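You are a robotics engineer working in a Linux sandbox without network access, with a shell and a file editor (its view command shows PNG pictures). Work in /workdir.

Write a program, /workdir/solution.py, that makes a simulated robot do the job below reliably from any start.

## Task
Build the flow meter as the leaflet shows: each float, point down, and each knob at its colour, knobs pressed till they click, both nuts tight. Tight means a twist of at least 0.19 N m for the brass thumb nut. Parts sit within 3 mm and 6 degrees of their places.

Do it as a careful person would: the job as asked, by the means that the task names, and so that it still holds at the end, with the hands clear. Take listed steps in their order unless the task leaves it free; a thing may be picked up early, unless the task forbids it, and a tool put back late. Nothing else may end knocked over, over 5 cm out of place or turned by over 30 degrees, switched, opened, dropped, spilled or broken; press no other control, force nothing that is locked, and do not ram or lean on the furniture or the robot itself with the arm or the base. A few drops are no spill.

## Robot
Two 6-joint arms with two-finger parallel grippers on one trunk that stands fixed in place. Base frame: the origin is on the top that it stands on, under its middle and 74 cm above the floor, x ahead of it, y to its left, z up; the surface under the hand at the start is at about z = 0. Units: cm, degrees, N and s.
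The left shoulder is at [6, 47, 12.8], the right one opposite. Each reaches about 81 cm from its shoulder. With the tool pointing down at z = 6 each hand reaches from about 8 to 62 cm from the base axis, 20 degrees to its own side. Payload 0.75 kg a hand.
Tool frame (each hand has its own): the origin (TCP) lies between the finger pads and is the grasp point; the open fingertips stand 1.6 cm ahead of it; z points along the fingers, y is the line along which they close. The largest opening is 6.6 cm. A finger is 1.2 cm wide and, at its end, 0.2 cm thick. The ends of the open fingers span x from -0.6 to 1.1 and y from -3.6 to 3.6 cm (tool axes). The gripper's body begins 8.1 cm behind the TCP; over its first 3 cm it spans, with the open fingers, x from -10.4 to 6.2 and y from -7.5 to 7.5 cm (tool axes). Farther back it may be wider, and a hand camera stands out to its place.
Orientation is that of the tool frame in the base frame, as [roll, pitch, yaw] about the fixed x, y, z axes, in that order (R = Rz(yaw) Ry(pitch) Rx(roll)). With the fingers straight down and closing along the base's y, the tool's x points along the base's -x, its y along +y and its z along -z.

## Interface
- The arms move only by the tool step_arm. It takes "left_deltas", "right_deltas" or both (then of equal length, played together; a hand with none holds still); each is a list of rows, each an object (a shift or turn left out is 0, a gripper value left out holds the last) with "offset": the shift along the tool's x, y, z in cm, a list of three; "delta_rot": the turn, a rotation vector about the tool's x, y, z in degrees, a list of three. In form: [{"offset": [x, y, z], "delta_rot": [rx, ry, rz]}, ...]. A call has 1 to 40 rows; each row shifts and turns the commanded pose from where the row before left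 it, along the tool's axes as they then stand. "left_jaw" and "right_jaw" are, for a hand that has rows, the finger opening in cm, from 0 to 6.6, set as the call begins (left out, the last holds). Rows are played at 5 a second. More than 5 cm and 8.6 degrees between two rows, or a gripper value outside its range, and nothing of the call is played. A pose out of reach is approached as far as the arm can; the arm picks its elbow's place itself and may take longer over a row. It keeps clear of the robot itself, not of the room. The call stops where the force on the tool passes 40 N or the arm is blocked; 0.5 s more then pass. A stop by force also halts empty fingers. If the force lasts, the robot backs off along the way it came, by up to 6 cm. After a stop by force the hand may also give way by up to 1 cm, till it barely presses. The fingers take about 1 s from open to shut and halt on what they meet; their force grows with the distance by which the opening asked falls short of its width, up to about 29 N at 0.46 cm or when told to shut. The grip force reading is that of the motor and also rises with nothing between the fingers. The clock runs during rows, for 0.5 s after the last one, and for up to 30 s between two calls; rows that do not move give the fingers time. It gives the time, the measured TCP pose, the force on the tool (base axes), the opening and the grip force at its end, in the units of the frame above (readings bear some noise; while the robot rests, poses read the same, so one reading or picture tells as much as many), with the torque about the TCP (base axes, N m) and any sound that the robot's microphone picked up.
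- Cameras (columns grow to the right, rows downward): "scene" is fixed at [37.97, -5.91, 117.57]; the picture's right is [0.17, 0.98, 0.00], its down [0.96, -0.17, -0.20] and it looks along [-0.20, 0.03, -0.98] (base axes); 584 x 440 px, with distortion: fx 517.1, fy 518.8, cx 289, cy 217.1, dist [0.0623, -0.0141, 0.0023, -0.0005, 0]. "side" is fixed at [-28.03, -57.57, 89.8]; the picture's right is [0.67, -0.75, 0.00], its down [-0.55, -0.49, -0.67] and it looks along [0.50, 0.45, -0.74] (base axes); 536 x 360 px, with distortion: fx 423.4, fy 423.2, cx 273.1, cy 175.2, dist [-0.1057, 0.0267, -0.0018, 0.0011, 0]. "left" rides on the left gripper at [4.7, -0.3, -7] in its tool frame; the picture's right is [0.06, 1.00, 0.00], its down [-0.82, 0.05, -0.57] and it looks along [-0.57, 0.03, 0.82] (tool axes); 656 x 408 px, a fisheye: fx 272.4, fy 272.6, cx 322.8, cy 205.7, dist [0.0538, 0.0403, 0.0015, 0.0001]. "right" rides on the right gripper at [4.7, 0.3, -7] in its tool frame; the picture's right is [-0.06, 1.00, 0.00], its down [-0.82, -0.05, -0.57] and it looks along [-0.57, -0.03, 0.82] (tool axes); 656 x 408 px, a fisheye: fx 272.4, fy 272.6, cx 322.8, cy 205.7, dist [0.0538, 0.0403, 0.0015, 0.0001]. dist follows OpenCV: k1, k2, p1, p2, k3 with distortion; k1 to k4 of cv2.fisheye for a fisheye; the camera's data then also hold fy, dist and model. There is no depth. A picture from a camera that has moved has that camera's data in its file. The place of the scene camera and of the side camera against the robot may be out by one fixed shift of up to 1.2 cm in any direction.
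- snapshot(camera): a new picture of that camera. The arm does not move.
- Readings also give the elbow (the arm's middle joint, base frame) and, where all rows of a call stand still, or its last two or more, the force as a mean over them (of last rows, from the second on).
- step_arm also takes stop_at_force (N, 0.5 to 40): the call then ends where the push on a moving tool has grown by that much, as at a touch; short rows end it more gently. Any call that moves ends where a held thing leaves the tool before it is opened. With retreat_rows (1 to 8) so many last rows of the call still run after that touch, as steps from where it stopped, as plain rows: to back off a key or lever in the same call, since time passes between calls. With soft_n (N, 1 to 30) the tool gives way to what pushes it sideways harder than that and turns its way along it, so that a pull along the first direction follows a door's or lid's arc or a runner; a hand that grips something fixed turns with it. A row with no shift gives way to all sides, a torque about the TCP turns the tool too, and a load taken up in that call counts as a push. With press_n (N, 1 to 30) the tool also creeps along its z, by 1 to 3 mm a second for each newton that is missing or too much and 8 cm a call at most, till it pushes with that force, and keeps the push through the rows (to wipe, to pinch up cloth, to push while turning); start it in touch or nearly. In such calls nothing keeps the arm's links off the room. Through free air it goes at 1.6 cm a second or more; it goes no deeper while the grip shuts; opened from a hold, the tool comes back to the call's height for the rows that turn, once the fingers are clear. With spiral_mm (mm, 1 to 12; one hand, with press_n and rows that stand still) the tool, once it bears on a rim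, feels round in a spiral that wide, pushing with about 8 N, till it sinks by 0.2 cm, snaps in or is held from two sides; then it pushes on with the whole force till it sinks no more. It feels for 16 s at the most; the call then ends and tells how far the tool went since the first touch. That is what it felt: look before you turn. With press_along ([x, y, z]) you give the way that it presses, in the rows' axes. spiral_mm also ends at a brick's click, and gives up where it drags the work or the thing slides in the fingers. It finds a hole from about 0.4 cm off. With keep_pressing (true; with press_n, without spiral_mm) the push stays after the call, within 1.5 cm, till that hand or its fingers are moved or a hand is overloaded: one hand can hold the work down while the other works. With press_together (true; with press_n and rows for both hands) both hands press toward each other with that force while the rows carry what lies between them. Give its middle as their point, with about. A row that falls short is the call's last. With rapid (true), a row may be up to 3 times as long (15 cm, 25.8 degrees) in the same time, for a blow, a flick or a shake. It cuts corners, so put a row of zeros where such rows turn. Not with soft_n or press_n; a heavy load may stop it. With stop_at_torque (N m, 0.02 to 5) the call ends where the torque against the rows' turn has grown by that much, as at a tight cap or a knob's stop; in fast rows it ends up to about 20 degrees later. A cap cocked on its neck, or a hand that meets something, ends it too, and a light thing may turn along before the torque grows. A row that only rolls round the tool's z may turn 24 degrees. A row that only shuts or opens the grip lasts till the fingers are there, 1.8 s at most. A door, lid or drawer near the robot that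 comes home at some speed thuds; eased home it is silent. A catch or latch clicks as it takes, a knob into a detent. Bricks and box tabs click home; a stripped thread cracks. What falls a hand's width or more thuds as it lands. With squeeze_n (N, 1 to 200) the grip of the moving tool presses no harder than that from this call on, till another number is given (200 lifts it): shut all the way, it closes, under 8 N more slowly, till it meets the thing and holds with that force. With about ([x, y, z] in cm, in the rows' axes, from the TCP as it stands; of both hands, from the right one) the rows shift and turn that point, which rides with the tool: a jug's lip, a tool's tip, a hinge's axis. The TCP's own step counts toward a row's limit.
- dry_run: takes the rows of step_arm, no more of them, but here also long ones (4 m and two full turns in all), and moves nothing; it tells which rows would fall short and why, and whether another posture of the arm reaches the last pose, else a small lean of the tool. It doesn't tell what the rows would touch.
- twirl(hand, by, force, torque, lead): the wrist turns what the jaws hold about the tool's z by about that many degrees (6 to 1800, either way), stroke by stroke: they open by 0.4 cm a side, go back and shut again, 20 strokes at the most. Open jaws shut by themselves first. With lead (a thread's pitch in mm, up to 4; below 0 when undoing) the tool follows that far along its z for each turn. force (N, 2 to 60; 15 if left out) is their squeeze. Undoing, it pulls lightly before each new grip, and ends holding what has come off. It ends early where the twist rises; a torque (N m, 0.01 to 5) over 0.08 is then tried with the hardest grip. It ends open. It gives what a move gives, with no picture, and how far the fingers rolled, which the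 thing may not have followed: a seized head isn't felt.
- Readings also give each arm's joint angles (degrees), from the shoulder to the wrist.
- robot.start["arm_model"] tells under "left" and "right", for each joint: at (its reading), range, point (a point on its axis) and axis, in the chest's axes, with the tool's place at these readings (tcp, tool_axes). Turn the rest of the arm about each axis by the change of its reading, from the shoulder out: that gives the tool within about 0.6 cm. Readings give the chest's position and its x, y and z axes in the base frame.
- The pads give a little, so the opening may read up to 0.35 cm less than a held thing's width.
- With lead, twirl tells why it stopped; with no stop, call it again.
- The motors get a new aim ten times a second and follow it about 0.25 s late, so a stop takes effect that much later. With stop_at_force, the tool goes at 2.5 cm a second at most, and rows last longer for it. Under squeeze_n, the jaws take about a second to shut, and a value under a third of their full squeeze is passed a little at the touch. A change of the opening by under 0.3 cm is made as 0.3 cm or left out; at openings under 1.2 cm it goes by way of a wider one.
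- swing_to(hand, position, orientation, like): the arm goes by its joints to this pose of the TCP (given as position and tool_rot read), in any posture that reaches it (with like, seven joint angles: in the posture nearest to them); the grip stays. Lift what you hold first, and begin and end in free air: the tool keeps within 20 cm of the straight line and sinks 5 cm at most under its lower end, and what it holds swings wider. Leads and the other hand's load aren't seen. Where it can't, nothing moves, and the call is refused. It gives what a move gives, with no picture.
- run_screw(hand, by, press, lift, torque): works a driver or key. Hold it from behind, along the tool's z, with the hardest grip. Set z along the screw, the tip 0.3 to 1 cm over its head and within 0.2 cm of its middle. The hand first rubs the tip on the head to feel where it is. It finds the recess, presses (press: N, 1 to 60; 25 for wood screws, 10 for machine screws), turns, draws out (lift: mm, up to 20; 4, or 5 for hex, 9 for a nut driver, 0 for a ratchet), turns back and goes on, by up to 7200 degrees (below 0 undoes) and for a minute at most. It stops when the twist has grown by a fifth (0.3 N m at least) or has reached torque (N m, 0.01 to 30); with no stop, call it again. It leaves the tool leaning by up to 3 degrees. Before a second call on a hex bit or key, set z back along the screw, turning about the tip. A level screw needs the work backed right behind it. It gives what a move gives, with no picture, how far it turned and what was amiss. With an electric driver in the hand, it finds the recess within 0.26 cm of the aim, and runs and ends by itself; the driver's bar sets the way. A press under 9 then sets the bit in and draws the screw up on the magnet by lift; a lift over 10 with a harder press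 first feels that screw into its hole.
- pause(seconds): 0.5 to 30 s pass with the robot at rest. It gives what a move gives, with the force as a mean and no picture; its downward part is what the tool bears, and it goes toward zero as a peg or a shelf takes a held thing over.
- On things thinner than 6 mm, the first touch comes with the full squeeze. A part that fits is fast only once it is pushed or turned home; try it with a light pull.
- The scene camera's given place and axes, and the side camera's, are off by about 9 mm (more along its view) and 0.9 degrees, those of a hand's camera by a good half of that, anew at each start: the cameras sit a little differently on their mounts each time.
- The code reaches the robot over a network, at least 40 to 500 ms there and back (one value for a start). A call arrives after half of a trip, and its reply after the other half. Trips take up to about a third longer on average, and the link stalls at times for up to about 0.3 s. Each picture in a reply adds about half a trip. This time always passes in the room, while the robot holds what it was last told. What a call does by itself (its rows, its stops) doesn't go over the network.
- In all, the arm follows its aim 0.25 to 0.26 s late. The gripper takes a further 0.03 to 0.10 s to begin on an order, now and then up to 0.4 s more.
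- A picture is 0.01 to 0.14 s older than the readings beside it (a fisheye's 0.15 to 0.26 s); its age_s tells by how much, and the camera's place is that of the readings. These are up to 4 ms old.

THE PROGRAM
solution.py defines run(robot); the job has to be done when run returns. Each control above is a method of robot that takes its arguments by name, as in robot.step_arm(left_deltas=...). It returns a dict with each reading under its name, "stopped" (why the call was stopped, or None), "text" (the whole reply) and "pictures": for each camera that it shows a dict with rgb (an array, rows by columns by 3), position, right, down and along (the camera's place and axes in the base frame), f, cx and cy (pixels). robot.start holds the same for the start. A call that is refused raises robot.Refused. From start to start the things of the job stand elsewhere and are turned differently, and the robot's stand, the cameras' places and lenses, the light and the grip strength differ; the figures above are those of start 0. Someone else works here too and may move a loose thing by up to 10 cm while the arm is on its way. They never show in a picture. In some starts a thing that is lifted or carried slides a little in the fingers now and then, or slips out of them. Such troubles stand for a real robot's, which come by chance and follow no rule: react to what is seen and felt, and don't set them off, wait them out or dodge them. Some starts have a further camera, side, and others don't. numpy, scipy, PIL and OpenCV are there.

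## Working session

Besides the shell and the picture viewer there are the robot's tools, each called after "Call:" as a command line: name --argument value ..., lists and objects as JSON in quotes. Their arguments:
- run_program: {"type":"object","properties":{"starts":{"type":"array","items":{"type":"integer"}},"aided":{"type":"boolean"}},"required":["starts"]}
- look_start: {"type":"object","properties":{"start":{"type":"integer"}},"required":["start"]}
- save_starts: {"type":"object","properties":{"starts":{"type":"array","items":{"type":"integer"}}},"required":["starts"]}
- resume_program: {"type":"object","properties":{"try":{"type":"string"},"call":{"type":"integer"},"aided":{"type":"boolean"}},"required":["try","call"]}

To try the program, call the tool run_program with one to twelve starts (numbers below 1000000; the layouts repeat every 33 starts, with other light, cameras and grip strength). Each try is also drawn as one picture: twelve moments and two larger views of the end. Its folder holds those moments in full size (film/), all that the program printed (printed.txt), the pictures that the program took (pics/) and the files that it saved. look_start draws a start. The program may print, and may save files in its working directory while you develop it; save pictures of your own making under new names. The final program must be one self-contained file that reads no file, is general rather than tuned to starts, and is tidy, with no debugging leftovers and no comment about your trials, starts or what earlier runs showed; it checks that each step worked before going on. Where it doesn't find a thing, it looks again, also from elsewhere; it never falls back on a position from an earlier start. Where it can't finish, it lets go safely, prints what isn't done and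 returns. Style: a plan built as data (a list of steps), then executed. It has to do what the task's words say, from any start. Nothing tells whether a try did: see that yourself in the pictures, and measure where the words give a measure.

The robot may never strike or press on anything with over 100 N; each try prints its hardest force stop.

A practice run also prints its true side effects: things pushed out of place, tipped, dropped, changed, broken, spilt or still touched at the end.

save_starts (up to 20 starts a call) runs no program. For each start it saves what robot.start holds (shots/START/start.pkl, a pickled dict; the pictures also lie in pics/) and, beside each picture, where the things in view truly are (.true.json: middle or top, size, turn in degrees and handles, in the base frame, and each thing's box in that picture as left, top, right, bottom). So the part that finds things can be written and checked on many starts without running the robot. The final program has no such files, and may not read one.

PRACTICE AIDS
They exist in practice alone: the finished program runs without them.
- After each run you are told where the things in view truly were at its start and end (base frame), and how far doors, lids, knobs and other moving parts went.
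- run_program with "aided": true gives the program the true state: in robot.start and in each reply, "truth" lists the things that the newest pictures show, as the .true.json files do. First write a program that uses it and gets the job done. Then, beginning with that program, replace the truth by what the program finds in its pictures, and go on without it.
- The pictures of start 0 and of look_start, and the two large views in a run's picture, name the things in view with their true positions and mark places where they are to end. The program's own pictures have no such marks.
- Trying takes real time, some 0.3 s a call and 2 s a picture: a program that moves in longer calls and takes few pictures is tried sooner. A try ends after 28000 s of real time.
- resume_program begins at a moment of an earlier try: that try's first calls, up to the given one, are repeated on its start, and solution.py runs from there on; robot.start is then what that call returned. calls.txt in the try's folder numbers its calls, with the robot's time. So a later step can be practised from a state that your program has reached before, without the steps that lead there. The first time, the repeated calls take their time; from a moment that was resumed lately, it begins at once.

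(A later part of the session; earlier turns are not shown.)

```bash
cd /workdir && cat src/80_*.py
```

```text
# ---------------------------------------------------------------- seeing parts from the hand

@dataclass
class Load:
    """A held part, its pose in the tool's frame, and the opening at which it is held."""
    part: Thing
    pose: np.ndarray
    width: float


def rack_of(bench, part):
    return next(rack for rack in bench.things if any(shape is part.shape for shape, _ in RACKED.get(rack.shape, ())))


def move_rack(bench, rack, where):
    for part in bench.things:
        if part.state == "racked" and rack_of(bench, part) is rack:
            part.pose = where @ inverse(rack.pose) @ part.pose
    rack.pose = where


def locate(bench, view, part, shift, least):
    """A resting part's pose as one picture shows it. One that stands in a rack is located by the rack."""
    hiders = solids_of(bench.standing(part))
    if part.state == "racked":
        rack = rack_of(bench, part)
        spread = play_of((shift, shift, 0.05), (0.1, 0.1, 1))
        found = fit(rack.shape, rack.pose, [view], spread, solids_of(bench.standing(rack)), 300)
        log(f"  rack {found.support:.2f}/{found.count:.0f} {twist_of(inverse(rack.pose) @ found.pose)}")
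        if found.support > 0.55:
            move_rack(bench, rack, found.pose)
            leans = (0, -4, 4) if part.shape is PLATE else (0,)  # it may have tipped over in its slot
            found = best_of(fit(part.shape, part.pose @ pose(R=turn(Y, lean)), [view], play_of((0.05, 0.05, 0.03), 1), hiders)
                            for lean in leans)
            log(f"  {part.shape.name} {found.support:.2f}/{found.count:.0f} {twist_of(inverse(part.pose) @ found.pose)}")
            return found.pose if found.count else part.pose
    found = fit(part.shape, part.pose, [view], resting_play(part.shape, part.pose, shift, 3), hiders, 300)
    log(f"  {part.shape.name} {found.support:.2f}/{found.count:.0f} {twist_of(inverse(part.pose) @ found.pose)}", part, found.pose)
    if found.support < least * part.shape.clarity:
        raise Lost(f"the {part.shape.name} is not where it was")
    return found.pose if found.support > 0.4 * part.shape.clarity else part.pose


def check_way_round(bench, view, part):
    """Makes sure that a small part, whose ends look much alike from afar, is not taken by its foot for its top."""
    hiders = solids_of(bench.standing(part))
    as_thought, reversed_ = (fit(part.shape, where, [view], resting_play(part.shape, where, 0.3, 4), hiders, 600)
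                             for where in (part.pose, part.shape.flipped(part.pose)))
    log(f"  way round {as_thought.support:.2f}/{as_thought.count:.0f} {reversed_.support:.2f}/{reversed_.count:.0f} {reversed_.evidence - as_thought.evidence:.1f}")
    if reversed_.evidence > as_thought.evidence + 2:
        part.pose = reversed_.pose
        raise Trouble(f"the {part.shape.name} is the other way round")


def centred(shape, grip):
    """A part's pose in the tool's frame once the pads have set it straight between them."""
    across = unit(Y - grip[:3, 2] * grip[1, 2]) if shape.is_round else grip[:3, 0] * np.sign(grip[1, 0])
    straight = pose(PAD, turn(np.cross(across, Y), np.degrees(1))) @ pose(-PAD) @ grip
    return shifted(straight, -straight[1, 3] * Y)


def swung_by(grip, angle):
    return pose(PAD, turn(Y, angle)) @ pose(-PAD) @ grip


def is_end_on(view, shape, where):
    """Whether a rod is seen along its axis, where its whole outline would fit any short edge."""
    return shape.is_reversible and abs(unit(apply(inverse(where), view.camera[:3, 3]) - shape.middle)[2]) > 0.975


def sight_load(bench, view, arm):
    """Corrects the held part's pose in the tool's frame; it may have slid down or swung between the pads."""
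    load, hiders = arm.load, solids_of(bench.standing())
    feel_load(arm)
    if load.part.shape is PLATE:  # seen edge on, it shows neither slide nor swing
        return
    down = unit(-view.tool[2, :3] * [1, 0, 1])
    plumb = pose(PAD, np.array([np.cross(Y, down), Y, down]).T)
    shape = replace(STOPPER, paint=ANY) if load.part.shape is STOPPER else load.part.shape  # dark in the hand's shadow

    def fitted(slid, swung, along=0.25, swing=3.0):
        grip = shifted(swung_by(load.pose, swung), slid * down)
        spread = play_of((0.08, 0.04, along), (0.3, swing, 0.3), inverse(grip) @ plumb)
        return fit(shape, view.tool @ grip, [view], spread, hiders, 500)

    near = fitted(0, 0, 0.06, 1.5)
    far = best_of(fitted(slid, 0) for slid in (-0.5, 0, 0.5, 1, 1.5))
    if max(near.support, far.support) < 0.5:
        swings = [fitted(slid, swung, 0.3, 4) for slid in (0, 0.8) for swung in range(-60, 61, 10)]
        far = best_of([far, *(found for found in swings if not is_end_on(view, shape, found.pose))])
    for found in (near, far):
        log(f"  load {found.support:.2f}/{found.count:.0f} {twist_of(inverse(view.tool @ plumb) @ found.pose @ inverse(load.pose) @ plumb)} w {arm.opening}", load.part, found.pose)
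    found = far if far.score > near.score + 0.1 else near
    if found.support > min(0.45, 0.2 + 2 * near.support):
        load.pose = inverse(view.tool) @ found.pose


def has_slipped(arm):
    return arm.opening < 0.3 * arm.load.width


def feel_load(arm):
    if has_slipped(arm):
        raise Lost(f"the {arm.load.part.shape.name} has slipped out of the fingers")


def sight_meter_again(bench, view):
    """The correction that takes the meter to where this picture shows it."""
    hiders = solids_of([*bench.standing(bench.meter), *bench.held(*bench.arms)])
    found = fit(METER, bench.meter.pose, [view], play_of(0.12 if view.arm.load else 0.25, 0.3), hiders, 300)
    log(f"  meter {found.support:.2f}/{found.count:.0f} {twist_of(inverse(bench.meter.pose) @ found.pose)}")
    return found.pose @ inverse(bench.meter.pose) if found.support > 0.5 else pose()


# ---------------------------------------------------------------- picking and placing

TIP = np.array([0.2, 0, FINGERTIP])


def raised(arm, tool, height):
    """Joint angles for a tool pose lifted by a height."""
    q = arm.joints_for(shifted(tool, height * Z))
    if arm.leeway(q) < 0:
        raise Trouble(f"the {arm.side} arm can't reach")
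    return q


def rise(bench, arm, least=1.0):
    """Lifts the hand till it is clear, with what it holds or with the fingers shut; near its foot, outward too."""
    outward = unit((arm.pose[:3, 3] - arm.shoulder) * [1, 1, 0]) * (room_at_foot(arm, arm.joints) < 0)
    tools = pose(np.arange(least, 16, 0.5)[:, None] * (Z + 0.4 * outward)) @ arm.pose
    q = arm.joints_for(tools)
    balls = np.vstack([bench.balls(arm), hand_balls(arm.opening if arm.load else 0)])
    gaps = np.where(arm.leeway(q) > 2, bench.space(arm, balls, added=[bench.unseen]).clearance(q), -9)
    if gaps.max() > -9:
        enough = min(gaps.max() - 0.01, 2.0 if arm.load else 1.0)
        arm.slide(tools[np.argmax(gaps > enough)], learn=0)


def draw_from_foot(arm):
    """Draws a part that reaches into the drum round the arm's foot out of it, where it would catch on the way up."""
    balls = filling(arm.load.part.shape, arm.pose @ arm.load.pose)
    away = (balls[:, :3] - arm.shoulder) * [1, 1, 0]
    within = DRUM_RADIUS + balls[:, 3] - norm(away, axis=1)
    if within.max() > 1:
        arm.slide(shifted(arm.pose, within.max() * unit(away[within.argmax()]) + 0.6 * Z), step=0.4)


def pick(bench, move):
    part, arm = move.part, move.arm
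    part.pose = move.start
    bench.travel(arm, raised(arm, part.pose @ inverse(move.grip), LIFT), jaw=move.opening)
    view = bench.look(arm)
    located = locate(bench, view, part, 0.3, 0.45)
    if part.shape in LOOSE and part.shape is not STOPPER:
        check_way_round(bench, view, part)
    part.pose = located
    goal = part.pose @ inverse(move.grip)
    arm.slide(shifted(goal, 1.5 * Z))
    arm.settle(shifted(goal, 1.5 * Z), 0.2)
    arm.slide(goal, step=0.4)
    arm.settle(goal, 0.12)
    part.pose = locate(bench, bench.look(arm), part, 0.15, 0.2)
    arm.grip(0)
    log(f"  grip off {twist_of(inverse(move.grip) @ inverse(arm.pose) @ part.pose)} width {arm.opening} force {arm.reply[arm.side + '_gripper_force']}")
    if arm.opening < 0.12:
        part.state = "missing"
        raise Lost(f"the grip missed the {part.shape.name}")
    part.state, arm.load = "held", Load(part, centred(part.shape, inverse(arm.pose) @ part.pose), arm.opening)
    draw_from_foot(arm)
    arm.slide(shifted(arm.pose, LIFT * Z))
    sight_load(bench, bench.look(arm), arm)
    if bench.space(arm, bench.balls(arm)).clearance(arm.joints[None])[0] < 0.3:
        rise(bench, arm)


def height_over(arm, goal):
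    """How far the held part is above a pose."""
    return (arm.pose @ arm.load.pose)[2, 3] - goal[2, 3]


def over(arm, goal, height):
    """The tool's pose that holds the part at a height above a pose."""
    return shifted(goal, height * Z) @ inverse(arm.load.pose)


def suited(bench, arm, place):
    """The place, turned as suits the present grip best."""
    part = arm.load.part
    costs = put_costs(bench, arm, part, place, arm.load.pose[None])[0]
    if not np.isfinite(costs).any():
        raise Trouble(f"the {part.shape.name} is held awkwardly")
    return replace(place, pose=alike(part.shape, place.pose)[costs.argmin()])


def line_up(bench, arm, place):
    """Brings the held part down over its place by stages; gives the place as the hand's camera sees it."""
    bench.travel(arm, raised(arm, over(arm, place.pose, 0), place.entry + 2.5))
    for height in (1.0, 0.3):
        view, grip = bench.look(arm), arm.load.pose
        sight_load(bench, view, arm)
        if norm(twist_of(inverse(grip) @ arm.load.pose) / [0.3, 0.3, 0.3, 4, 4, 4]) > 1:
            return line_up(bench, arm, suited(bench, arm, place))
        goal = (sight_meter_again(bench, view) if place.entry else pose()) @ place.pose
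        arm.slide(over(arm, goal, place.entry + height), step=0.4)
    return goal


def bear_down(arm, goal, height, force=2.5):
    """Lowers the held part to a height over a pose with a light force (N); tells whether it got there."""
    for _ in range(5):
        above = height_over(arm, goal) - height
        if above > 0:
            arm.push(-force * Z, arm.load.pose[:3, 3], -min(above + 0.05, 0.3) * Z)
            report(arm, goal, f"borne {force}")
        if height_over(arm, goal) - height > above - 0.06:
            break
    return height_over(arm, goal) < height


def enter(bench, arm, goal, entry):
    """Sets the part's foot into or over what takes it."""
    depth = min(entry, 0.75)
    for attempt in range(6):
        arm.settle(over(arm, goal, entry + 0.25), 0.06, arm.load.pose[:3, 3])
        report(arm, goal, "settled")
        arm.slide(over(arm, goal, entry - depth), step=0.3, learn=0)
        report(arm, goal, "plunged")
        if not bear_down(arm, goal, entry - 0.6 * depth) and attempt % 3 == 2:
            arm.send([arm.command], press_n=8, spiral_mm=3)
            report(arm, goal, "spiral")
        if height_over(arm, goal) < entry - 0.6 * depth and norm((arm.pose @ arm.load.pose - goal)[:2, 3]) < 0.7:
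            return
        arm.slide(over(arm, goal, entry + 0.8), learn=0)
        sight_load(bench, bench.look(arm), arm)
    raise Trouble(f"the {arm.load.part.shape.name} does not go in")


def bring_home(bench, arm, goal):
    """Takes the part the last of the way down to its seat."""
    if not bear_down(arm, goal, 0.1) and not bear_down(arm, goal, 0.25, 6):
        arm.push(-1 * Z, arm.load.pose[:3, 3])
    if abs(height_over(arm, goal)) > 0.45:
        sight_load(bench, bench.look(arm), arm)
    if height_over(arm, goal) > 0.45:
        raise Trouble(f"the {arm.load.part.shape.name} does not come to rest on its seat")


def let_go(arm, where, state, aside=(0, 0, 0)):
    feel_load(arm)
    part, arm.load = arm.load.part, None
    part.pose, part.state = where, state
    step = arm.joints_for(shifted(arm.pose, aside)) - arm.joints
    arm.play([arm.corrected(arm.command) + step + SLACK * np.clip(step / 0.1, -1, 1)], release_opening(part.shape))


def set_down(bench, arm, place):
    """Stands or lays the held part on the mat."""
    goal = line_up(bench, arm, place)
    arm.settle(over(arm, goal, 0.25), 0.15)
    arm.slide(over(arm, goal, -0.05), step=0.2, learn=0)
    bear_down(arm, goal, -0.1, 1.5)
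    report(arm, goal, "down")
    let_go(arm, goal, "loose")
    rise(bench, arm)


def insert(bench, arm, step, place):
    goal = line_up(bench, arm, place)
    enter(bench, arm, goal, place.entry)
    if height_over(arm, goal) > 0.6:
        arm.slide(over(arm, goal, 0.1), learn=0)
        report(arm, goal, "lowered")
    if not step.fall and height_over(arm, goal) > 0.2:
        bring_home(bench, arm, goal)
    report(arm, goal, "release")
    let_go(arm, goal @ inverse(place.pose) @ step.seat_in(bench.meter), "released", place.aside)
    rise(bench, arm)


def report(arm, seat, what):
    heard = [line for line in arm.reply["text"].splitlines() if line.startswith(("heard", "the ", "stopped"))]
    rel = twist_of(inverse(seat) @ arm.pose @ arm.load.pose)[:5] if arm.load else apply(inverse(seat) @ arm.pose, TIP)
    log(f"  {what} {rel} F {arm.reply[arm.side + '_contact_force']} {arm.opening} {heard or ''}")


# ---------------------------------------------------------------- the backing plate

def post_witness(bench, witness, where):
    """Sends a free hand to where its camera has the back of the plate at this pose, or else its face, in view."""
    options = postures_facing(witness, apply(where, 2.5 * Z), np.arange(0, 61, 10.0), np.arange(18, 34, 3.0))
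    space = bench.space(witness, hand_balls(0), added=[Thing(PLATE, where), bench.unseen])
    options = options[space.clearance(options) > 2.8]
    if not len(options):
        raise Trouble("the free hand can't get a view of the slot")
    rays = (inverse(bench.meter.pose) @ witness.tool_at(options) @ witness.mount)[:, :3, 3] - (SLOT_X, 0, DECK)
    back, up = unit(rays[:, :2])[:, 0], unit(rays)[:, 2]
    costs = (np.abs(np.maximum(back, -0.5 * back) - 0.68) + np.abs(up - 0.52) + norm(rays, axis=1) / 100
             + np.abs(options[:, 3]) / 500)
    bench.travel(witness, *options[np.argsort(costs)[:12]], jaw=0)
    log(f"  witness {len(options)} {witness.joints} ray {(inverse(bench.meter.pose) @ witness.pose @ witness.mount)[:3, 3] - (SLOT_X, 0, DECK)}")


def sight_plate(bench, arm, skew):
    """Corrects the held plate's pose by the other hand's camera, to which the meter seems moved by skew."""
    view = bench.look(bench.other(arm))
    feel_load(arm)
    guess, hiders = skew @ arm.pose @ arm.load.pose, solids_of(bench.standing())
    spread = play_of((0.1, 0.1, 0.3), (2.5, 0.4, 0.4), pose(apply(inverse(arm.load.pose), PAD)))
    near, far = (fit(PLATE, shifted(guess, -slid * Z), [view], spread, hiders, 1500) for slid in (0, 0.9))
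    found = far if far.score > near.score + 0.05 else near
    log(f"  plate {found.support:.2f}/{found.count:.0f} {twist_of(inverse(guess) @ found.pose)}", arm.load.part, inverse(skew) @ found.pose)
    if found.support > 0.4:
        arm.load.pose = inverse(skew @ arm.pose) @ found.pose


def left_corner(bench, arm):
    """The held plate's lower left corner in the meter's frame."""
    corners = apply(inverse(bench.meter.pose) @ arm.pose @ arm.load.pose, [(0, -7, 0), (0, 7, 0)])
    return corners[corners[:, 1].argmax()]


def slot_in(bench, arm, step, place):
    """Sets the slanted plate's low corner into the slot and draws it to the slot's end, so that the rest falls in."""
    back, left = bench.meter.pose[:3, :2].T
    bench.travel(arm, raised(arm, over(arm, place.pose, 0), place.entry + 2.5))
    post_witness(bench, bench.other(arm), place.pose)
    skew = sight_meter_again(bench, bench.look(bench.other(arm)))
    for behind, short in ((0, 0.35), (0, 0.35), (-0.1, 0.5), (0.1, 0.5), (-0.2, 0.35), (0.2, 0.35)):
        start = shifted(place.pose, behind * back - short * left)
        sight_plate(bench, arm, skew)
        arm.slide(over(arm, start, place.entry + 0.5), step=0.4)
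        sight_plate(bench, arm, skew)
        arm.settle(over(arm, start, place.entry + 0.25), 0.06, arm.load.pose[:3, 3])
        log(f"  settled {left_corner(bench, arm)}")
        arm.slide(over(arm, start, -0.15), step=0.3, learn=0)
        log(f"  plunged {left_corner(bench, arm)}")
        for _ in range(3):
            corner = apply(inverse(arm.pose) @ bench.meter.pose, left_corner(bench, arm))
            arm.push(1.5 * left - 2.5 * Z, corner, 0.15 * left - 0.2 * Z)
            log(f"  drawn {left_corner(bench, arm)}")
        sight_plate(bench, arm, skew)
        _, along, height = left_corner(bench, arm)
        log(f"  seen {left_corner(bench, arm)}")
        if height < DECK - 0.45 and 6.7 < along < 7.3:
            break
        arm.slide(shifted(arm.pose, 1.8 * Z), learn=0)
    else:
        raise Trouble("the backing plate does not go into its slot")
    let_go(arm, step.seat_in(bench.meter), "released", place.aside)
    rise(bench, arm)


def leans_back(bench, arm, plate):
    post_witness(bench, arm, plate.pose)
    view = bench.look(arm)
    seat = sight_meter_again(bench, view) @ plate.pose
    spread, hiders = play_of((0.05, 0.08, 0.05), (0.3, 1, 0.3)), solids_of(bench.standing(plate))
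    found = best_of(fit(PLATE, seat @ pose(R=turn(Y, lean)), [view], spread, hiders, 400) for lean in (0, 3))
    log(f"  lean {found.support:.2f}/{found.count:.0f} {twist_of(inverse(seat) @ found.pose)}", plate, plate.pose @ inverse(seat) @ found.pose)
    return found.support > 0.4 and twist_of(inverse(seat) @ found.pose)[4] > 1.5


def nudge(bench, arm, plate, depth):
    """Brings the shut fingertips from behind to a depth within where the plate's back is when it stands upright."""
    back, balls = plate.pose[:3, 0], hand_balls(0)
    yaw, lean, roll, y = grid(np.arange(105, 256, 15), np.arange(30, 71, 10), np.arange(0, 360, 15), (-5.5, 0, 5.5))
    tools = plate.pose @ pose(X + y[:, None] * Y + 7 * Z, downward(yaw, lean) @ turn(Z, roll)) @ pose(-TIP)
    gaps = (solids_of([plate]).distance(apply(tools, balls[:, :3]), 9.0) - balls[:, 3]).min(1)
    tools = (pose(-(gaps + depth)[:, None] * back) @ tools)[gaps > 0.52]
    q = arm.joints_for(np.array([shifted(tools, 1.5 * back), tools]))
    room = bench.space(arm, balls, [plate]).clearance(np.where(arm.leeway(q)[..., None] > 4, q, np.nan)).min(0)
    best = np.argmax(np.minimum(room, 0.8) - np.nan_to_num(np.abs(q[0, :, 3:]) @ [1, 0, 0.3]) / 300)
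    if room[best] < 0.2:
        raise Trouble("no hand can get at the backing plate")
    bench.travel(arm, q[0, best], jaw=0)
    for away in (0.8, 0.4, 0):
        arm.slide(shifted(tools[best], away * back), step=0.2)
    log(f"  nudge room {room[best]:.2f} {q[0, best]} {(arm.pose - tools[best])[:3, 3]} {apply(inverse(plate.pose) @ arm.pose, TIP)}")
    arm.slide(shifted(tools[best], 2 * back))


def stand_upright(bench, plate):
    """Looks whether the plate has come to lean back in its slot, and if so tips it forward."""
    arm = min(bench.arms, key=lambda arm: norm(arm.shoulder - plate.middle))
    bench.park(bench.other(arm))
    for depth in (0.0, 0.15, 0.3, 0.45):
        if not leans_back(bench, arm, plate):
            return
        nudge(bench, arm, plate, depth)
    raise Trouble("the backing plate leans back in its slot")


# ---------------------------------------------------------------- pressing knobs and tightening nuts

def hand_over(bench, part, height, opening, leans):
    """The arm, and its joint angles, that best put the fingertips at a height on a placed part's axis."""
    grips = pose(FINGERTIP * Z) @ inverse(pose(height * Z, downward(0, leans)))
    costs = np.array([hold_costs(bench, arm, part, Place(part.pose), grips, opening, 2.5) for arm in bench.arms])
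    if not np.isfinite(costs).any():
        raise Trouble(f"no hand can get at the {part.shape.name}")
    k, g, s = np.unravel_index(costs.argmin(), costs.shape)
    bench.park(bench.other(bench.arms[k]))
    return bench.arms[k], alike(part.shape, part.pose)[s] @ inverse(grips[g])


def click(bench, knob):
    """Presses a knob with the shut fingertips till it is heard to click."""
    arm, tool = hand_over(bench, knob, knob.shape.height + 0.6, 0, np.arange(-45, 46, 7.5))
    tool = shifted(tool, apply(tool, FINGERTIP * Z) - apply(tool, TIP))
    bench.travel(arm, raised(arm, tool, 1.2), jaw=0)
    arm.settle(tool, 0.15, TIP)
    arm.sounds.clear()
    for force in (6, 16, 22, 26, 30, 34, 38, 42):
        arm.push(-force * Z, TIP, -0.5 * Z * (force < 10))
        report(arm, knob.pose, f"press {force}")
        if arm.sounds:
            break
    rise(bench, arm)
    if not arm.sounds:
        raise Trouble(f"the {knob.shape.name} does not click")


STROKE = 140  # to either side of the wrist's middle
PITCH = 0.1
BEARING_TWIST, TIGHT_TWIST, AIMED_TWIST = 0.08, 0.19, 0.24  # N m


def tighten(bench, nut):
    """Runs a nut down its rod in strokes of the wrist, and goes on in small steps once it bears."""
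    arm, tool = hand_over(bench, nut, 0.75, pick_opening(NUT), [0])
    tool = arm.tool_at(arm.joints_for(tool) * (1 - ROLL) - STROKE * ROLL)
    bench.travel(arm, raised(arm, tool, 2.5), jaw=pick_opening(NUT))
    seen = sight_nut(bench, arm, nut)
    tool[:2, 3] = seen[:2]
    arm.slide(tool, step=0.4)
    free_turn = 360 * (seen[2] - nut.pose[2, 3] - 0.13) / PITCH
    frictions, twists, bearing_grips = [0.09] * 3, [0.0] * 3, 0
    for _ in range(16):
        arm.settle(tool, 0.08)
        arm.grip(0)
        small_steps = 0
        if free_turn > 2 * STROKE:
            frictions.append(arm.roll(2 * STROKE))
            free_turn -= 2 * STROKE
        while arm.joints[5] < STROKE - 5 and small_steps < 10 and sorted(twists)[-3] < AIMED_TWIST:
            bearing = max(twists[-4:]) > BEARING_TWIST
            small_steps += bearing
            twists.append(arm.roll(min(5 if bearing else 35, STROKE - arm.joints[5])) - np.median(frictions))
        arm.grip(pick_opening(NUT))
        log(f"  stroke {arm.joints[5]:.0f} {frictions[3:]} {np.round(twists[-14:], 2)} {apply(inverse(nut.pose) @ arm.pose, FINGERTIP * Z)}")
        bearing_grips += small_steps > 6
        if sorted(twists)[-3] >= AIMED_TWIST or bearing_grips == 5:
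            break
        arm.roll(-STROKE - arm.joints[5])
    rise(bench, arm, 2.0)
    if sight_nut(bench, arm, nut)[2] > nut.pose[2, 3] + 0.2 or sorted(twists)[-3] < TIGHT_TWIST:
        raise Trouble("a nut does not come tight")


def sight_nut(bench, arm, nut):
    guess = shifted(nut.pose, 0.3 * Z)
    found = fit(NUT, guess, [bench.look(arm)], play_of((0.12, 0.12, 0.35), 0.5), solids_of(bench.standing(nut)), 600)
    log(f"  nut {found.support:.2f}/{found.count:.0f} {found.pose[:3, 3] - nut.pose[:3, 3]}", nut, found.pose)
    if found.support < 0.4:
        nut.state = "loose"
        raise Lost("a nut is not on its rod")
    return found.pose[:3, 3]
```

```bash
cd /workdir && cat src/90_*.py src/95_*.py
```

```text
# ---------------------------------------------------------------- the plan

@dataclass
class Step:
    """A part, its seat in the meter's frame, and the skills that put it there and finish it.

    The part first meets the meter at entry above its seat. If fall is given,
    it is let go that much above the seat, turned by slant, while the hand
    steps back by aside. Till it is finished it may stand proud of its seat,
    where at least the share shown of its edges has to be seen.
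    """
    shape: Shape
    seat: tuple
    entry: float
    put: Callable = insert
    finish: Callable = None
    fall: float = 0.0
    slant: tuple = (0, 0, 0)
    aside: float = 0.0
    proud: float = 0.0
    shown: float = 0.42

    def seat_in(self, meter):
        return meter.pose @ pose(self.seat)

    def is_seated(self, part, meter):
        off = part.middle - apply(self.seat_in(meter), self.shape.middle)
        return part.shape is self.shape and tilt_of(part.pose) < 5 and norm(off[:2]) < 0.38 and off[2] < 0.35 + self.proud

    def place(self, meter):
        release = meter.pose @ pose(np.add(self.seat, self.fall * Z), turn(np.array(self.slant)))
        return Place(release, self.entry - self.fall, self.aside * meter.pose[:3, 0])


TUBE_FOOT = DECK - 1.5
TUBE_TOP = TUBE_FOOT + TUBE.height
PLATE_SEAT = (SLOT_X, 0, DECK - 1.1)
BAR_FOOT = DECK + SLEEVE.height - 0.1
NUT_FOOT = BAR_FOOT + BAR.height

PLAN = (
    [Step(KNOBS[colour], (KNOB_X, y, DECK - 0.6), 1.1, finish=click, proud=0.6) for colour, y in COLOUR_Y.items()]
    + [Step(SLEEVE, (0, y, DECK - 0.05), ROD_TOP - DECK + 0.05, fall=0.3, shown=0.55) for y in (ROD_Y, -ROD_Y)]
    + [Step(TUBE, (0, y, TUBE_FOOT), 1.5, shown=0.3) for y in COLOUR_Y.values()]
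    + [Step(FLOATS[colour], (0, y, TUBE_FOOT), TUBE.height, fall=8.0) for colour, y in COLOUR_Y.items()]
    + [Step(STOPPER, (0, y, TUBE_TOP - 0.88), 0.88) for y in COLOUR_Y.values()]
    + [Step(PLATE, PLATE_SEAT, 2.2, put=slot_in, fall=1.45, slant=(-9, 1.5, 0), aside=0.25)]
    + [Step(BAR, (0, 0, BAR_FOOT), ROD_TOP - BAR_FOOT)]
    + [Step(NUT, (0, y, NUT_FOOT), ROD_TOP - NUT_FOOT, finish=tighten, fall=0.6, proud=0.6)
       for y in (ROD_Y, -ROD_Y)]
    + [Step(PLATE, PLATE_SEAT, 2.2, finish=stand_upright)])


# ---------------------------------------------------------------- carrying out the plan

ATTEMPTS = 9


def fetch(bench, shape, place, whim):
    """Takes a part into a hand that can bring it to its place; gives that arm."""
    for _ in range(5):
        parts = [part for part in bench.things if part.shape is shape and part.state in ("loose", "racked")]
        if not parts:
            raise Lost(f"no {shape.name} is to be seen")
        in_the_way = [part for part in parts if norm((part.pose - place.pose)[:2, 3]) < 1.5]
        move = choose_move(bench, in_the_way or parts, place, whim)
        log(f"{shape.name} {move.arm.side} cost {move.cost:.1f} final {move.is_final} lean {180 - tilt_of(move.start @ inverse(move.grip)):.0f} {180 - tilt_of(move.place.pose @ inverse(move.grip)):.0f} at {move.part.middle} opening {move.opening:.1f}")
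        pick(bench, move)
        if move.is_final:
            return move.arm
        set_down(bench, move.arm, move.place)
    raise Trouble(f"no good grip on the {shape.name} is found")


def looks_at(bench, arm, part):
    """Pictures of a placed part, one at a time: from where the hand is, then from the meter's front or back."""
    yield bench.look(bench.other(arm) if part.shape is PLATE else arm)
    postures = postures_round(bench, arm, part.middle, 8)
    for q in sorted(postures, key=lambda q: -abs((inverse(bench.meter.pose) @ arm.tool_at(q) @ arm.mount)[0, 3] - SLOT_X))[:3]:
        bench.travel(arm, q)
        yield bench.look(arm)


def misplacements_of(part):
    """The poses in which the plate stays if it misses its slot's end: on both corners, or with one of them in the slot."""
    return [part.pose @ pose((0, side * along, rise), turn(X, side * slant)) for side in (1, -1) for along in (0.5, 1.3, 2.1, 2.9)
            for rise, slant in ((1.1, 0), (0.55, 4.5))] if part.shape is PLATE else []


def socket_is_bare(view, tube):
    """Whether a tube's socket looks as dark, beside the deck, as it does with no glass before it."""
    rings = [apply(tube.pose, ring(0, 0, DECK - TUBE_FOOT, radius, ANY)[:, :3]) for radius in (0.7, 1.7)]
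    within, around = np.median(sample(view.blurred, view.project(np.array(rings))).mean(-1), axis=1)
    return within < 0.39 * around


def check_seat(bench, arm, step, part):
    hiders = solids_of([thing for thing in bench.standing(part) if thing.shape is not TUBE])
    spread = play_of((0.1, 0.1, 0.3), 1.5) if part.shape.is_round else play_of((0.1, 0.25, 0.3), (2.5, 1.5, 1))
    best = UNSEEN
    for view in looks_at(bench, arm, part):
        found = best_of(fit(part.shape, where, [view], spread, hiders, 600) for where in (part.pose, *misplacements_of(part)))
        log(f"  seat {found.support:.2f}/{found.count:.0f} {twist_of(inverse(part.pose) @ found.pose)}", part, found.pose)
        is_shown = found.support > step.shown and found.count > max(6, 2.5 * part.shape.height)
        if is_shown and not (part.shape is TUBE and socket_is_bare(view, part)):
            if step.is_seated(Thing(part.shape, found.pose), bench.meter):
                part.state = "placed"
                return
            best = best_of([best, found])
    if best.count:
        part.pose, part.state = best.pose, "loose"
        raise Trouble(f"the {part.shape.name} does not sit in its place")
    part.state = "missing"
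    raise Lost(f"the {part.shape.name} is not to be seen in its place")


def clear_hands(bench):
    """Lifts both hands clear after a mishap; tells whether one has lost what it held."""
    dropped = False
    for arm in bench.arms:
        arm.rest()
        if arm.load and has_slipped(arm):
            part = arm.load.part
            part.pose, part.state, arm.load, dropped = arm.pose @ arm.load.pose, "missing", None, True
        if not arm.load and 0.12 < arm.opening and arm.jaw == 0:
            arm.grip(arm.opening + 1)
        rise(bench, arm, 0.5)
    return dropped


def put_aside(bench, arm):
    """Sets what the hand holds down on the mat."""
    part = arm.load.part
    for stop in stops_for(bench, part, False) + stops_for(bench, part, True):
        if np.isfinite(put_costs(bench, arm, part, stop, arm.load.pose[None])).any():
            return set_down(bench, arm, suited(bench, arm, stop))
    raise Trouble(f"there is no room to put the {part.shape.name} down")


def recover(bench, step, mishap, attempt):
    """Gets ready for another attempt at a step; gives its part if that has found its seat by itself."""
    if clear_hands(bench) or isinstance(mishap, Lost):
        look_again(bench, attempt, [(step.shape, step.seat_in(bench.meter))])
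        for part in bench.things:
            if part.state == "loose" and step.is_seated(part, bench.meter):
                part.pose, part.state = step.seat_in(bench.meter), "placed"
                return part
    for arm in bench.arms:
        if arm.load and step.shape is not PLATE:
            costs = put_costs(bench, arm, arm.load.part, step.place(bench.meter), arm.load.pose[None])
            if attempt % 3 == 0 or costs.min() > 4 * EASY:
                put_aside(bench, arm)
    return None


def carry_out(bench, step):
    place, mishap = step.place(bench.meter), None
    part = next((part for part in bench.things if part.state == "placed" and step.is_seated(part, bench.meter)), None)
    for attempt in range(ATTEMPTS):
        try:
            if mishap:
                part = recover(bench, step, mishap, attempt) or part
            if part is None or part.state not in ("released", "placed"):
                arm = next((arm for arm in bench.arms if arm.load), None) or fetch(bench, step.shape, place, 2 * attempt)
                part = arm.load.part
                step.put(bench, arm, step, suited(bench, arm, place))
            if part.state == "released":
                check_seat(bench, arm, step, part)
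            if step.finish:
                step.finish(bench, part)
            return
        except (Trouble, bench.robot.Refused) as trouble:
            print(f"{step.shape.name}: {trouble}")
            log(f"TROUBLE {step.shape.name}: {trouble}")
            mishap = trouble
    raise Trouble(mishap)


def get_to_know(bench):
    for attempt in range(3):
        try:
            return explore(bench, attempt)
        except (Trouble, bench.robot.Refused) as trouble:
            print(f"survey: {trouble}")
    raise Trouble("the table could not be surveyed")


def withdraw(bench, arm):
    """Leaves the hand empty and out of the way."""
    for _ in range(3):
        try:
            if arm.load:
                clear_hands(bench)
            if arm.load:
                put_aside(bench, arm)
            rise(bench, arm, 0.5)
            return bench.park(arm)
        except (Trouble, bench.robot.Refused) as trouble:
            print(f"withdrawing: {trouble}")


def run(robot):
    bench, left = Bench(robot), list(PLAN)
    try:
        get_to_know(bench)
        while left:
            carry_out(bench, left[0])
            left.pop(0)
    except Trouble as trouble:
        print(f"Stopped, because {trouble}. Not done: {', '.join(step.shape.name for step in left)}.")
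    for arm in bench.arms:
        withdraw(bench, arm)
```

```bash
cd /workdir && grep -n "" runs/041_start235/log.txt | sed -n 1,140p | cut -c1-220
```

```text
1: 106   235 stock head bar loose [ 11.37 -25.37   0.8 ] tilt 0 | err [-0.21 -0.08  0.  ] tilt 0/0
2: 106   235 stock red knob loose [28.2  17.36  0.9 ] tilt 0 | err [ 0.03 -0.05 -0.  ] tilt 0/0
3: 106   235 stock yellow knob loose [33.9  41.57  0.9 ] tilt 0 | err [ 0.02 -0.04  0.  ] tilt 0/0
4: 106   235 stock blue knob loose [ 8.31 12.65  0.9 ] tilt 0 | err [ 0.03 -0.06  0.  ] tilt 0/0
5: 106   235 stock red float loose [35.37 25.33  2.52] tilt 0 | err [-0.01 -0.07 -0.08] tilt 0/0
6: 106   235 stock yellow float loose [24.41 24.08  1.1 ] tilt 0 | err [ 0.03 -0.02  0.  ] tilt 0/0
7: 106   235 stock blue float loose [24.71 33.59  1.1 ] tilt 0 | err [ 0.03 -0.01  0.  ] tilt 0/0
8: 106   235 stock stopper loose [ 40.58 -45.     2.3 ] tilt 0 | err [ 0.01 -0.01  0.  ] tilt 0/0
9: 106   235 stock stopper loose [29.2  10.77  2.9 ] tilt 0 | err [ 0.02 -0.04  0.  ] tilt 0/0
10: 106   235 stock stopper loose [ 27.83 -10.58   2.9 ] tilt 0 | err [-0.04 -0.09  0.  ] tilt 0/0
11: 106   235 stock nut loose [ 26.   -30.68   0.7 ] tilt 0
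12: 106   235 stock nut loose [ 22.47 -41.82   0.7 ] tilt 0
13: 106   235 STEP 0 real 186
14: 107   235 red knob left cost 0.8 final True lean 0 0 at [28.2  17.36  0.9 ] opening 3.4
15: 110   252   red knob 0.97/43 [ 0.1  -0.03 -0.02  0.02 -0.03  0.  ] | err [ 0.09 -0.13 -0.02] tilt 0/0
16: 110   252   way round 0.97/43 0.62/40 -10.6
17: 114   257   red knob 0.91/40 [0.01 0.02 0.04 0.03 0.02 0.  ] | err [ 0.11 -0.11  0.02] tilt 0/0
18: 115   258   grip off [ 0.08 -0.04  0.09 -0.08 -0.    0.04] width 1.89 force 33.1
19: 118   262   load 0.83/32 [-0.01 -0.01 -0.   -0.01 -0.19  0.  ] w 1.89 | err [ 0.14 -0.16  0.03] tilt 0/0
20: 118   262   load 0.83/32 [ 0.   -0.01 -0.02 -0.01 -0.55  0.  ] w 1.89 | err [ 0.13 -0.15  0.04] tilt 0/0
21: 121   269   load 0.61/23 [ 0.    0.01  0.02 -0.01 -0.37 -0.  ] w 1.89 | err [-0.04 -0.16  0.01] tilt 1/0
22: 121   269   load 0.63/24 [-0.01  0.01  0.06 -0.01 -0.97 -0.  ] w 1.89 | err [-0.05 -0.17 -0.03] tilt 1/0
23: 121   269   meter 0.91/153 [-0.03 -0.04 -0.    0.04 -0.01  0.02]
24: 124   272   load 0.70/27 [-0.01 -0.    0.   -0.   -0.09  0.  ] w 1.89 | err [-0.08 -0.14 -0.03] tilt 0/0
25: 124   272   load 0.71/27 [-0.03 -0.01  0.06 -0.01 -0.04  0.  ] w 1.89 | err [-0.08 -0.17 -0.08] tilt 0/0
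26: 124   272   meter 0.90/152 [-0.02 -0.06 -0.01  0.06 -0.08 -0.03]
27: 125   274   settled [-0.06 -0.01  1.39 -0.2   0.17] F [1.3, -0.5, 2.6] 1.89 
28: 126   275   plunged [ 0.06  0.02  0.42  0.34 -0.17] F [0.0, -1.2, 2.6] 1.89 
29: 127   277   borne 2.5 [ 0.07  0.02  0.03  0.46 -0.36] F [1.8, -2.1, 4.8] 1.89 
30: 127   277   release [ 0.07  0.02  0.03  0.46 -0.36] F [1.8, -2.1, 4.8] 1.89 
31: 131   281   seat 0.86/38 [ 0.01 -0.07 -0.   -0.12  0.2   0.  ] | err [-0.01 -0.13 -0.09] tilt 0/0
32: 136   301   press 6 [-0.14 -0.06  1.99] F [2.4, 4.5, 13.2] 0.0 
33: 137   303   press 16 [-0.15 -0.09  1.96] F [0.3, -0.8, 16.3] 0.0 
34: 138   304   press 22 [-0.14 -0.08  1.86] F [3.8, 8.5, 25.4] 0.0 ['heard: snap']
35: 139   305 STEP 1 real 234
36: 141   314 yellow knob left cost 0.7 final True lean 0 0 at [33.9  41.57  0.9 ] opening 3.4
37: 144   318   yellow knob 0.96/42 [ 0.09  0.01 -0.01  0.   -0.03  0.  ] | err [ 0.12 -0.06 -0.01] tilt 0/0
38: 144   318   way round 0.96/42 0.64/41 -9.6
39: 149   324   yellow knob 0.87/38 [ 0.02  0.01  0.05 -0.03  0.02 -0.  ] | err [ 0.14 -0.05  0.04] tilt 0/0
40: 150   326   grip off [ 0.06 -0.03  0.11 -0.06 -0.27 -0.26] width 1.89 force 33.1
41: 153   329   load 0.81/31 [-0.01 -0.01  0.01 -0.01 -0.39  0.  ] w 1.89 | err [ 0.17 -0.12  0.05] tilt 0/0
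42: 153   329   load 0.83/31 [-0.01 -0.01  0.02 -0.01 -0.87  0.  ] w 1.89 | err [ 0.17 -0.12  0.04] tilt 1/0
43: 156   338   load 0.70/27 [-0.    0.    0.03  0.01 -0.31 -0.  ] w 1.89 | err [-0.04 -0.2  -0.04] tilt 1/1
44: 156   338   load 0.71/27 [-0.02  0.    0.06  0.01 -0.29 -0.  ] w 1.89 | err [-0.04 -0.22 -0.07] tilt 1/1
45: 156   338   meter 0.85/133 [-0.02 -0.06 -0.02  0.04 -0.06 -0.02]
46: 159   341   load 0.72/28 [ 0.   -0.    0.    0.01  0.01  0.  ] w 1.89 | err [-0.03 -0.2  -0.  ] tilt 1/1
47: 159   341   load 0.73/28 [-0.   -0.    0.01  0.01  0.09  0.  ] w 1.89 | err [-0.03 -0.2  -0.01] tilt 1/1
48: 159   341   meter 0.84/130 [-0.01 -0.07 -0.    0.   -0.06 -0.07]
49: 166   350   settled [-0.05  0.    1.27 -0.01 -0.07] F [0.7, -2.5, 0.9] 1.89 
50: 167   351   plunged [ 0.05  0.15  0.9   0.3  -0.16] F [-0.5, -0.2, 4.9] 1.89 
51: 168   353   borne 2.5 [ 0.08  0.13  0.88  0.3  -0.26] F [-0.1, -0.9, 8.2] 1.89 
52: 171   355   load 0.64/24 [-0.01 -0.    0.01  0.01 -0.04 -0.  ] w 1.89 | err [-0.06 -0.19 -0.01] tilt 0/1
53: 171   355   load 0.63/24 [-0.04 -0.    0.06  0.    0.07  0.  ] w 1.89 | err [-0.07 -0.22 -0.06] tilt 1/1
54: 174   359   settled [ 0.03 -0.02  1.38 -0.03 -0.11] F [0.8, -2.3, 2.4] 1.89 
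55: 175   361   plunged [ 0.07 -0.01  0.56  0.1  -0.5 ] F [0.2, -2.1, 2.8] 1.89 
56: 176   362   borne 2.5 [ 0.07 -0.    0.13  0.21 -0.49] F [1.1, -2.1, 3.0] 1.89 
57: 177   364   borne 2.5 [ 0.05  0.01  0.03  0.21 -0.49] F [1.4, -1.9, 5.1] 1.89 
58: 177   364   release [ 0.05  0.01  0.03  0.21 -0.49] F [1.4, -1.9, 5.1] 1.89 
59: 181   367   seat 0.82/36 [ 0.02 -0.07  0.02 -0.07  0.02 -0.  ] | err [ 0.   -0.14 -0.07] tilt 0/0
60: 185   387   press 6 [-0.07  0.03  1.97] F [-0.9, -2.0, 13.8] 0.0 
61: 186   389   press 16 [-0.11  0.03  1.94] F [-1.4, -3.2, 19.3] 0.0 
62: 187   390   press 22 [-0.1   0.03  1.87] F [2.0, 2.1, 27.6] 0.0 ['heard: snap']
63: 188   391 STEP 2 real 299
64: 190   399 blue knob left cost 0.9 final True lean 0 0 at [ 8.31 12.65  0.9 ] opening 3.4
65: 193   407   blue knob 0.00/0 [0. 0. 0. 0. 0. 0.] | err [ 2.23 -4.76  0.  ] tilt 0/0
66: 193   407 TROUBLE blue knob: the blue knob is not where it was
67: 261   529 stock head bar loose [ 11.38 -25.36   0.8 ] tilt 0 | err [-0.2  -0.07  0.  ] tilt 0/0
68: 261   529 stock blue knob loose [ 6.04 17.44  0.9 ] tilt 0 | err [-0.04  0.03  0.  ] tilt 0/0
69: 261   529 stock red float loose [35.39 25.33  2.52] tilt 0 | err [ 0.01 -0.08 -0.08] tilt 0/0
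70: 261   529 stock yellow float loose [24.41 24.07  1.1 ] tilt 0 | err [ 0.03 -0.03  0.  ] tilt 0/0
71: 261   529 stock blue float loose [24.7  33.56  1.1 ] tilt 0 | err [ 0.02 -0.05  0.  ] tilt 0/0
72: 261   529 stock stopper loose [ 40.58 -45.01   2.3 ] tilt 0 | err [ 0.   -0.02  0.  ] tilt 0/0
73: 261   529 stock stopper loose [29.23 10.72  2.9 ] tilt 0 | err [ 0.06 -0.09 -0.  ] tilt 0/0
74: 261   529 stock stopper loose [ 27.87 -10.46   2.9 ] tilt 0 | err [-0.01  0.03 -0.  ] tilt 0/0
75: 261   529 stock nut loose [ 26.   -30.67   0.7 ] tilt 0
76: 261   529 stock nut loose [ 22.48 -41.8    0.7 ] tilt 0
77: 263   541 blue knob left cost 0.9 final True lean 0 0 at [ 6.04 17.44  0.9 ] opening 3.4
78: 266   549   blue knob 0.94/41 [ 0.09  0.03 -0.01  0.03 -0.02 -0.  ] | err [-0.03 -0.06 -0.01] tilt 0/0
79: 266   549   way round 0.94/41 0.62/39 -9.8
80: 271   555   blue knob 0.82/36 [0.01 0.01 0.02 0.   0.   0.  ] | err [-0.03 -0.07  0.01] tilt 0/0
81: 272   557   grip off [-0.04  0.05  0.12  0.18 -0.07  0.16] width 1.9 force 33.1
82: 275   560   load 0.78/31 [-0.02 -0.   -0.01 -0.   -0.05 -0.  ] w 1.9 | err [-0.06 -0.17 -0.03] tilt 1/0
83: 275   560   load 0.77/32 [ 0.03 -0.   -0.08  0.   -1.24 -0.  ] w 1.9 | err [-0.05 -0.13  0.04] tilt 1/0
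84: 278   568   load 0.68/27 [ 0.   -0.    0.   -0.01 -0.24 -0.  ] w 1.9 | err [ 0.1  -0.09  0.  ] tilt 0/1
85: 278   568   load 0.69/28 [ 0.05 -0.   -0.07 -0.02 -1.66  0.  ] w 1.9 | err [ 0.06 -0.08  0.08] tilt 1/1
86: 278   568   meter 0.92/162 [ 0.   -0.02  0.    0.12 -0.13  0.03]
87: 281   571   load 0.65/27 [ 0.01 -0.   -0.   -0.03 -0.06  0.  ] w 1.9 | err [ 0.03 -0.11  0.06] tilt 0/1
88: 281   571   load 0.65/27 [ 0.06 -0.   -0.08 -0.03 -1.44  0.  ] w 1.9 | err [-0.01 -0.1   0.14] tilt 1/1
89: 281   571   meter 0.90/154 [ 0.01 -0.04  0.01  0.08 -0.11 -0.02]
90: 289   582   settled [ 0.05 -0.04  1.5  -0.26 -0.12] F [1.6, -4.3, 1.8] 1.9 
91: 290   584   plunged [ 0.06 -0.1   0.84 -0.25 -0.12] F [1.5, -1.4, 5.0] 1.9 
92: 291   585   borne 2.5 [ 0.06 -0.1   0.83 -0.25 -0.12] F [0.9, -1.8, 6.9] 1.9 
93: 294   587   load 0.63/26 [-0.    0.   -0.   -0.02 -0.27  0.  ] w 1.9 | err [ 0.04 -0.1  -0.04] tilt 1/1
94: 294   587   load 0.65/27 [ 0.01 -0.   -0.01 -0.03 -1.09  0.  ] w 1.9 | err [ 0.03 -0.1  -0.03] tilt 1/1
95: 300   596   settled [0.02 0.08 1.35 0.34 0.13] F [-4.0, 8.8, -1.4] 1.9 
96: 301   597   plunged [ 0.2  -0.14  0.94 -0.34 -0.4 ] F [2.9, -7.7, 6.5] 1.9 
97: 302   599   borne 2.5 [ 0.2  -0.14  0.94 -0.44 -0.5 ] F [-3.8, 8.2, 4.6] 1.9 
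98: 305   601   load 0.63/25 [ 0.01 -0.01  0.   -0.03 -0.31 -0.  ] w 1.9 | err [ 0.07 -0.02  0.  ] tilt 0/1
99: 305   601   load 0.65/26 [ 0.01 -0.01 -0.   -0.04 -0.96 -0.  ] w 1.9 | err [ 0.07 -0.02  0.  ] tilt 1/1
100: 310   608   settled [ 0.06 -0.02  1.34  0.06  0.1 ] F [0.7, -1.2, 1.9] 1.9 
101: 311   610   plunged [ 0.09 -0.06  0.83 -0.13 -0.01] F [2.0, -4.6, 6.1] 1.9 
102: 312   611   borne 2.5 [ 0.07 -0.02  0.79 -0.23 -0.11] F [-0.5, 2.0, 2.9] 1.9 
103: 313   628   spiral [ 0.05 -0.01  0.08 -3.33  0.11] F [-6.3, -19.0, 11.2] 1.9 ['the left tool went since the first touch: [0.02, 0.08, 0.01]']
104: 313   628   release [ 0.05 -0.01  0.08 -3.33  0.11] F [-6.3, -19.0, 11.2] 1.9 ['the left tool went since the first touch: [0.02, 0.08, 0.01]']
105: 317   633   seat 0.62/27 [ 0.04 -0.    0.16 -1.28  1.17 -0.  ] | err [ 0.06 -0.12  0.08] tilt 2/5
106: 327   650 TROUBLE blue knob: the left arm stopped: stopped in row 3 (left hand): the force on the tool passed its limit at 40 N (the readings are from after the stop); the commanded pose is now the measured one
107: 338   664   press 6 [-0.12 -0.05  1.81] F [-0.1, -1.5, 2.0] 0.0 
108: 339   665   press 16 [-0.22  0.18  1.05] F [2.7, -7.0, 13.6] 0.0 
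109: 340   666   press 22 [-0.22  0.19  1.05] F [0.0, -0.8, 21.5] 0.0 
110: 341   668   press 26 [-0.21  0.19  1.05] F [-3.2, 5.9, 21.9] 0.0 
111: 342   669   press 30 [-0.22  0.19  1.05] F [0.5, -2.5, 29.5] 0.0 
112: 343   670   press 34 [-0.22  0.19  1.05] F [-1.6, 5.0, 31.5] 0.0 
113: 344   672 TROUBLE blue knob: the left arm stopped: stopped in row 3 (left hand): the force on the tool passed its limit at 40 N (the readings are from after the stop); the commanded pose is now the measured one
114: 356   687   press 6 [-0.28  0.24  1.15] F [0.9, -0.6, 1.4] 0.0 
115: 357   688   press 16 [-0.31  0.28  1.06] F [3.6, -6.8, 16.4] 0.0 
116: 358   690   press 22 [-0.31  0.28  1.06] F [0.9, -2.6, 22.7] 0.0 
117: 359   691   press 26 [-0.3   0.29  1.06] F [1.8, -5.6, 27.8] 0.0 
118: 360   692   press 30 [-0.31  0.29  1.06] F [3.2, -8.3, 31.6] 0.0 
119: 361   694   press 34 [-0.31  0.29  1.06] F [2.1, -5.4, 33.7] 0.0 
120: 362   695   press 38 [-0.31  0.29  1.06] F [0.6, -3.9, 37.3] 0.0 
121: 363   696 TROUBLE blue knob: the left arm stopped: stopped in row 2 (left hand): the force on the tool passed its limit at 42 N (the readings are from after the stop); the commanded pose is now the measured one
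122: 373   708   press 6 [-0.08  0.13  1.48] F [0.8, -2.2, 2.5] 0.0 
123: 374   710   press 16 [-0.13  0.25  1.07] F [-1.7, 2.8, 10.8] 0.0 
124: 375   711   press 22 [-0.13  0.24  1.07] F [-0.5, 0.4, 20.9] 0.0 
125: 376   712   press 26 [-0.13  0.24  1.07] F [1.5, -2.0, 25.0] 0.0 
126: 377   714   press 30 [-0.13  0.25  1.07] F [0.1, -2.3, 28.5] 0.0 
127: 378   715   press 34 [-0.14  0.25  1.07] F [0.9, -1.3, 33.9] 0.0 
128: 379   716   press 38 [-0.14  0.25  1.06] F [1.5, -5.8, 39.3] 0.0 
129: 380   718 TROUBLE blue knob: the left arm stopped: stopped in row 3 (left hand): the force on the tool passed its limit at 42 N (the readings are from after the stop); the commanded pose is now the measured one
130: 388   728   press 6 [0.01 0.17 1.1 ] F [0.3, -2.0, 1.7] 0.0 
131: 389   729   press 16 [0.   0.19 1.06] F [-1.0, 2.9, 18.9] 0.0 
132: 390   730   press 22 [0.   0.19 1.06] F [1.4, -6.4, 28.5] 0.0 
133: 391   731   press 26 [0.   0.19 1.06] F [-0.5, -1.4, 29.8] 0.0 
134: 392   733   press 30 [0.   0.19 1.05] F [1.4, -6.1, 35.9] 0.0 
135: 393   734 TROUBLE blue knob: the left arm stopped: stopped in row 3 (left hand): the force on the tool passed its limit at 40 N (the readings are from after the stop); the commanded pose is now the measured one
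136: 401   744   press 6 [0.05 0.13 1.16] F [-0.7, 1.6, 1.4] 0.0 
137: 402   745   press 16 [0.07 0.15 1.07] F [-1.5, 4.0, 17.2] 0.0 
138: 403   747   press 22 [0.06 0.16 1.06] F [3.0, -6.5, 25.3] 0.0 
139: 404   748   press 26 [0.06 0.16 1.06] F [3.2, -6.1, 30.5] 0.0 
140: 405   749   press 30 [0.06 0.16 1.07] F [1.1, -2.0, 30.4] 0.0 
```

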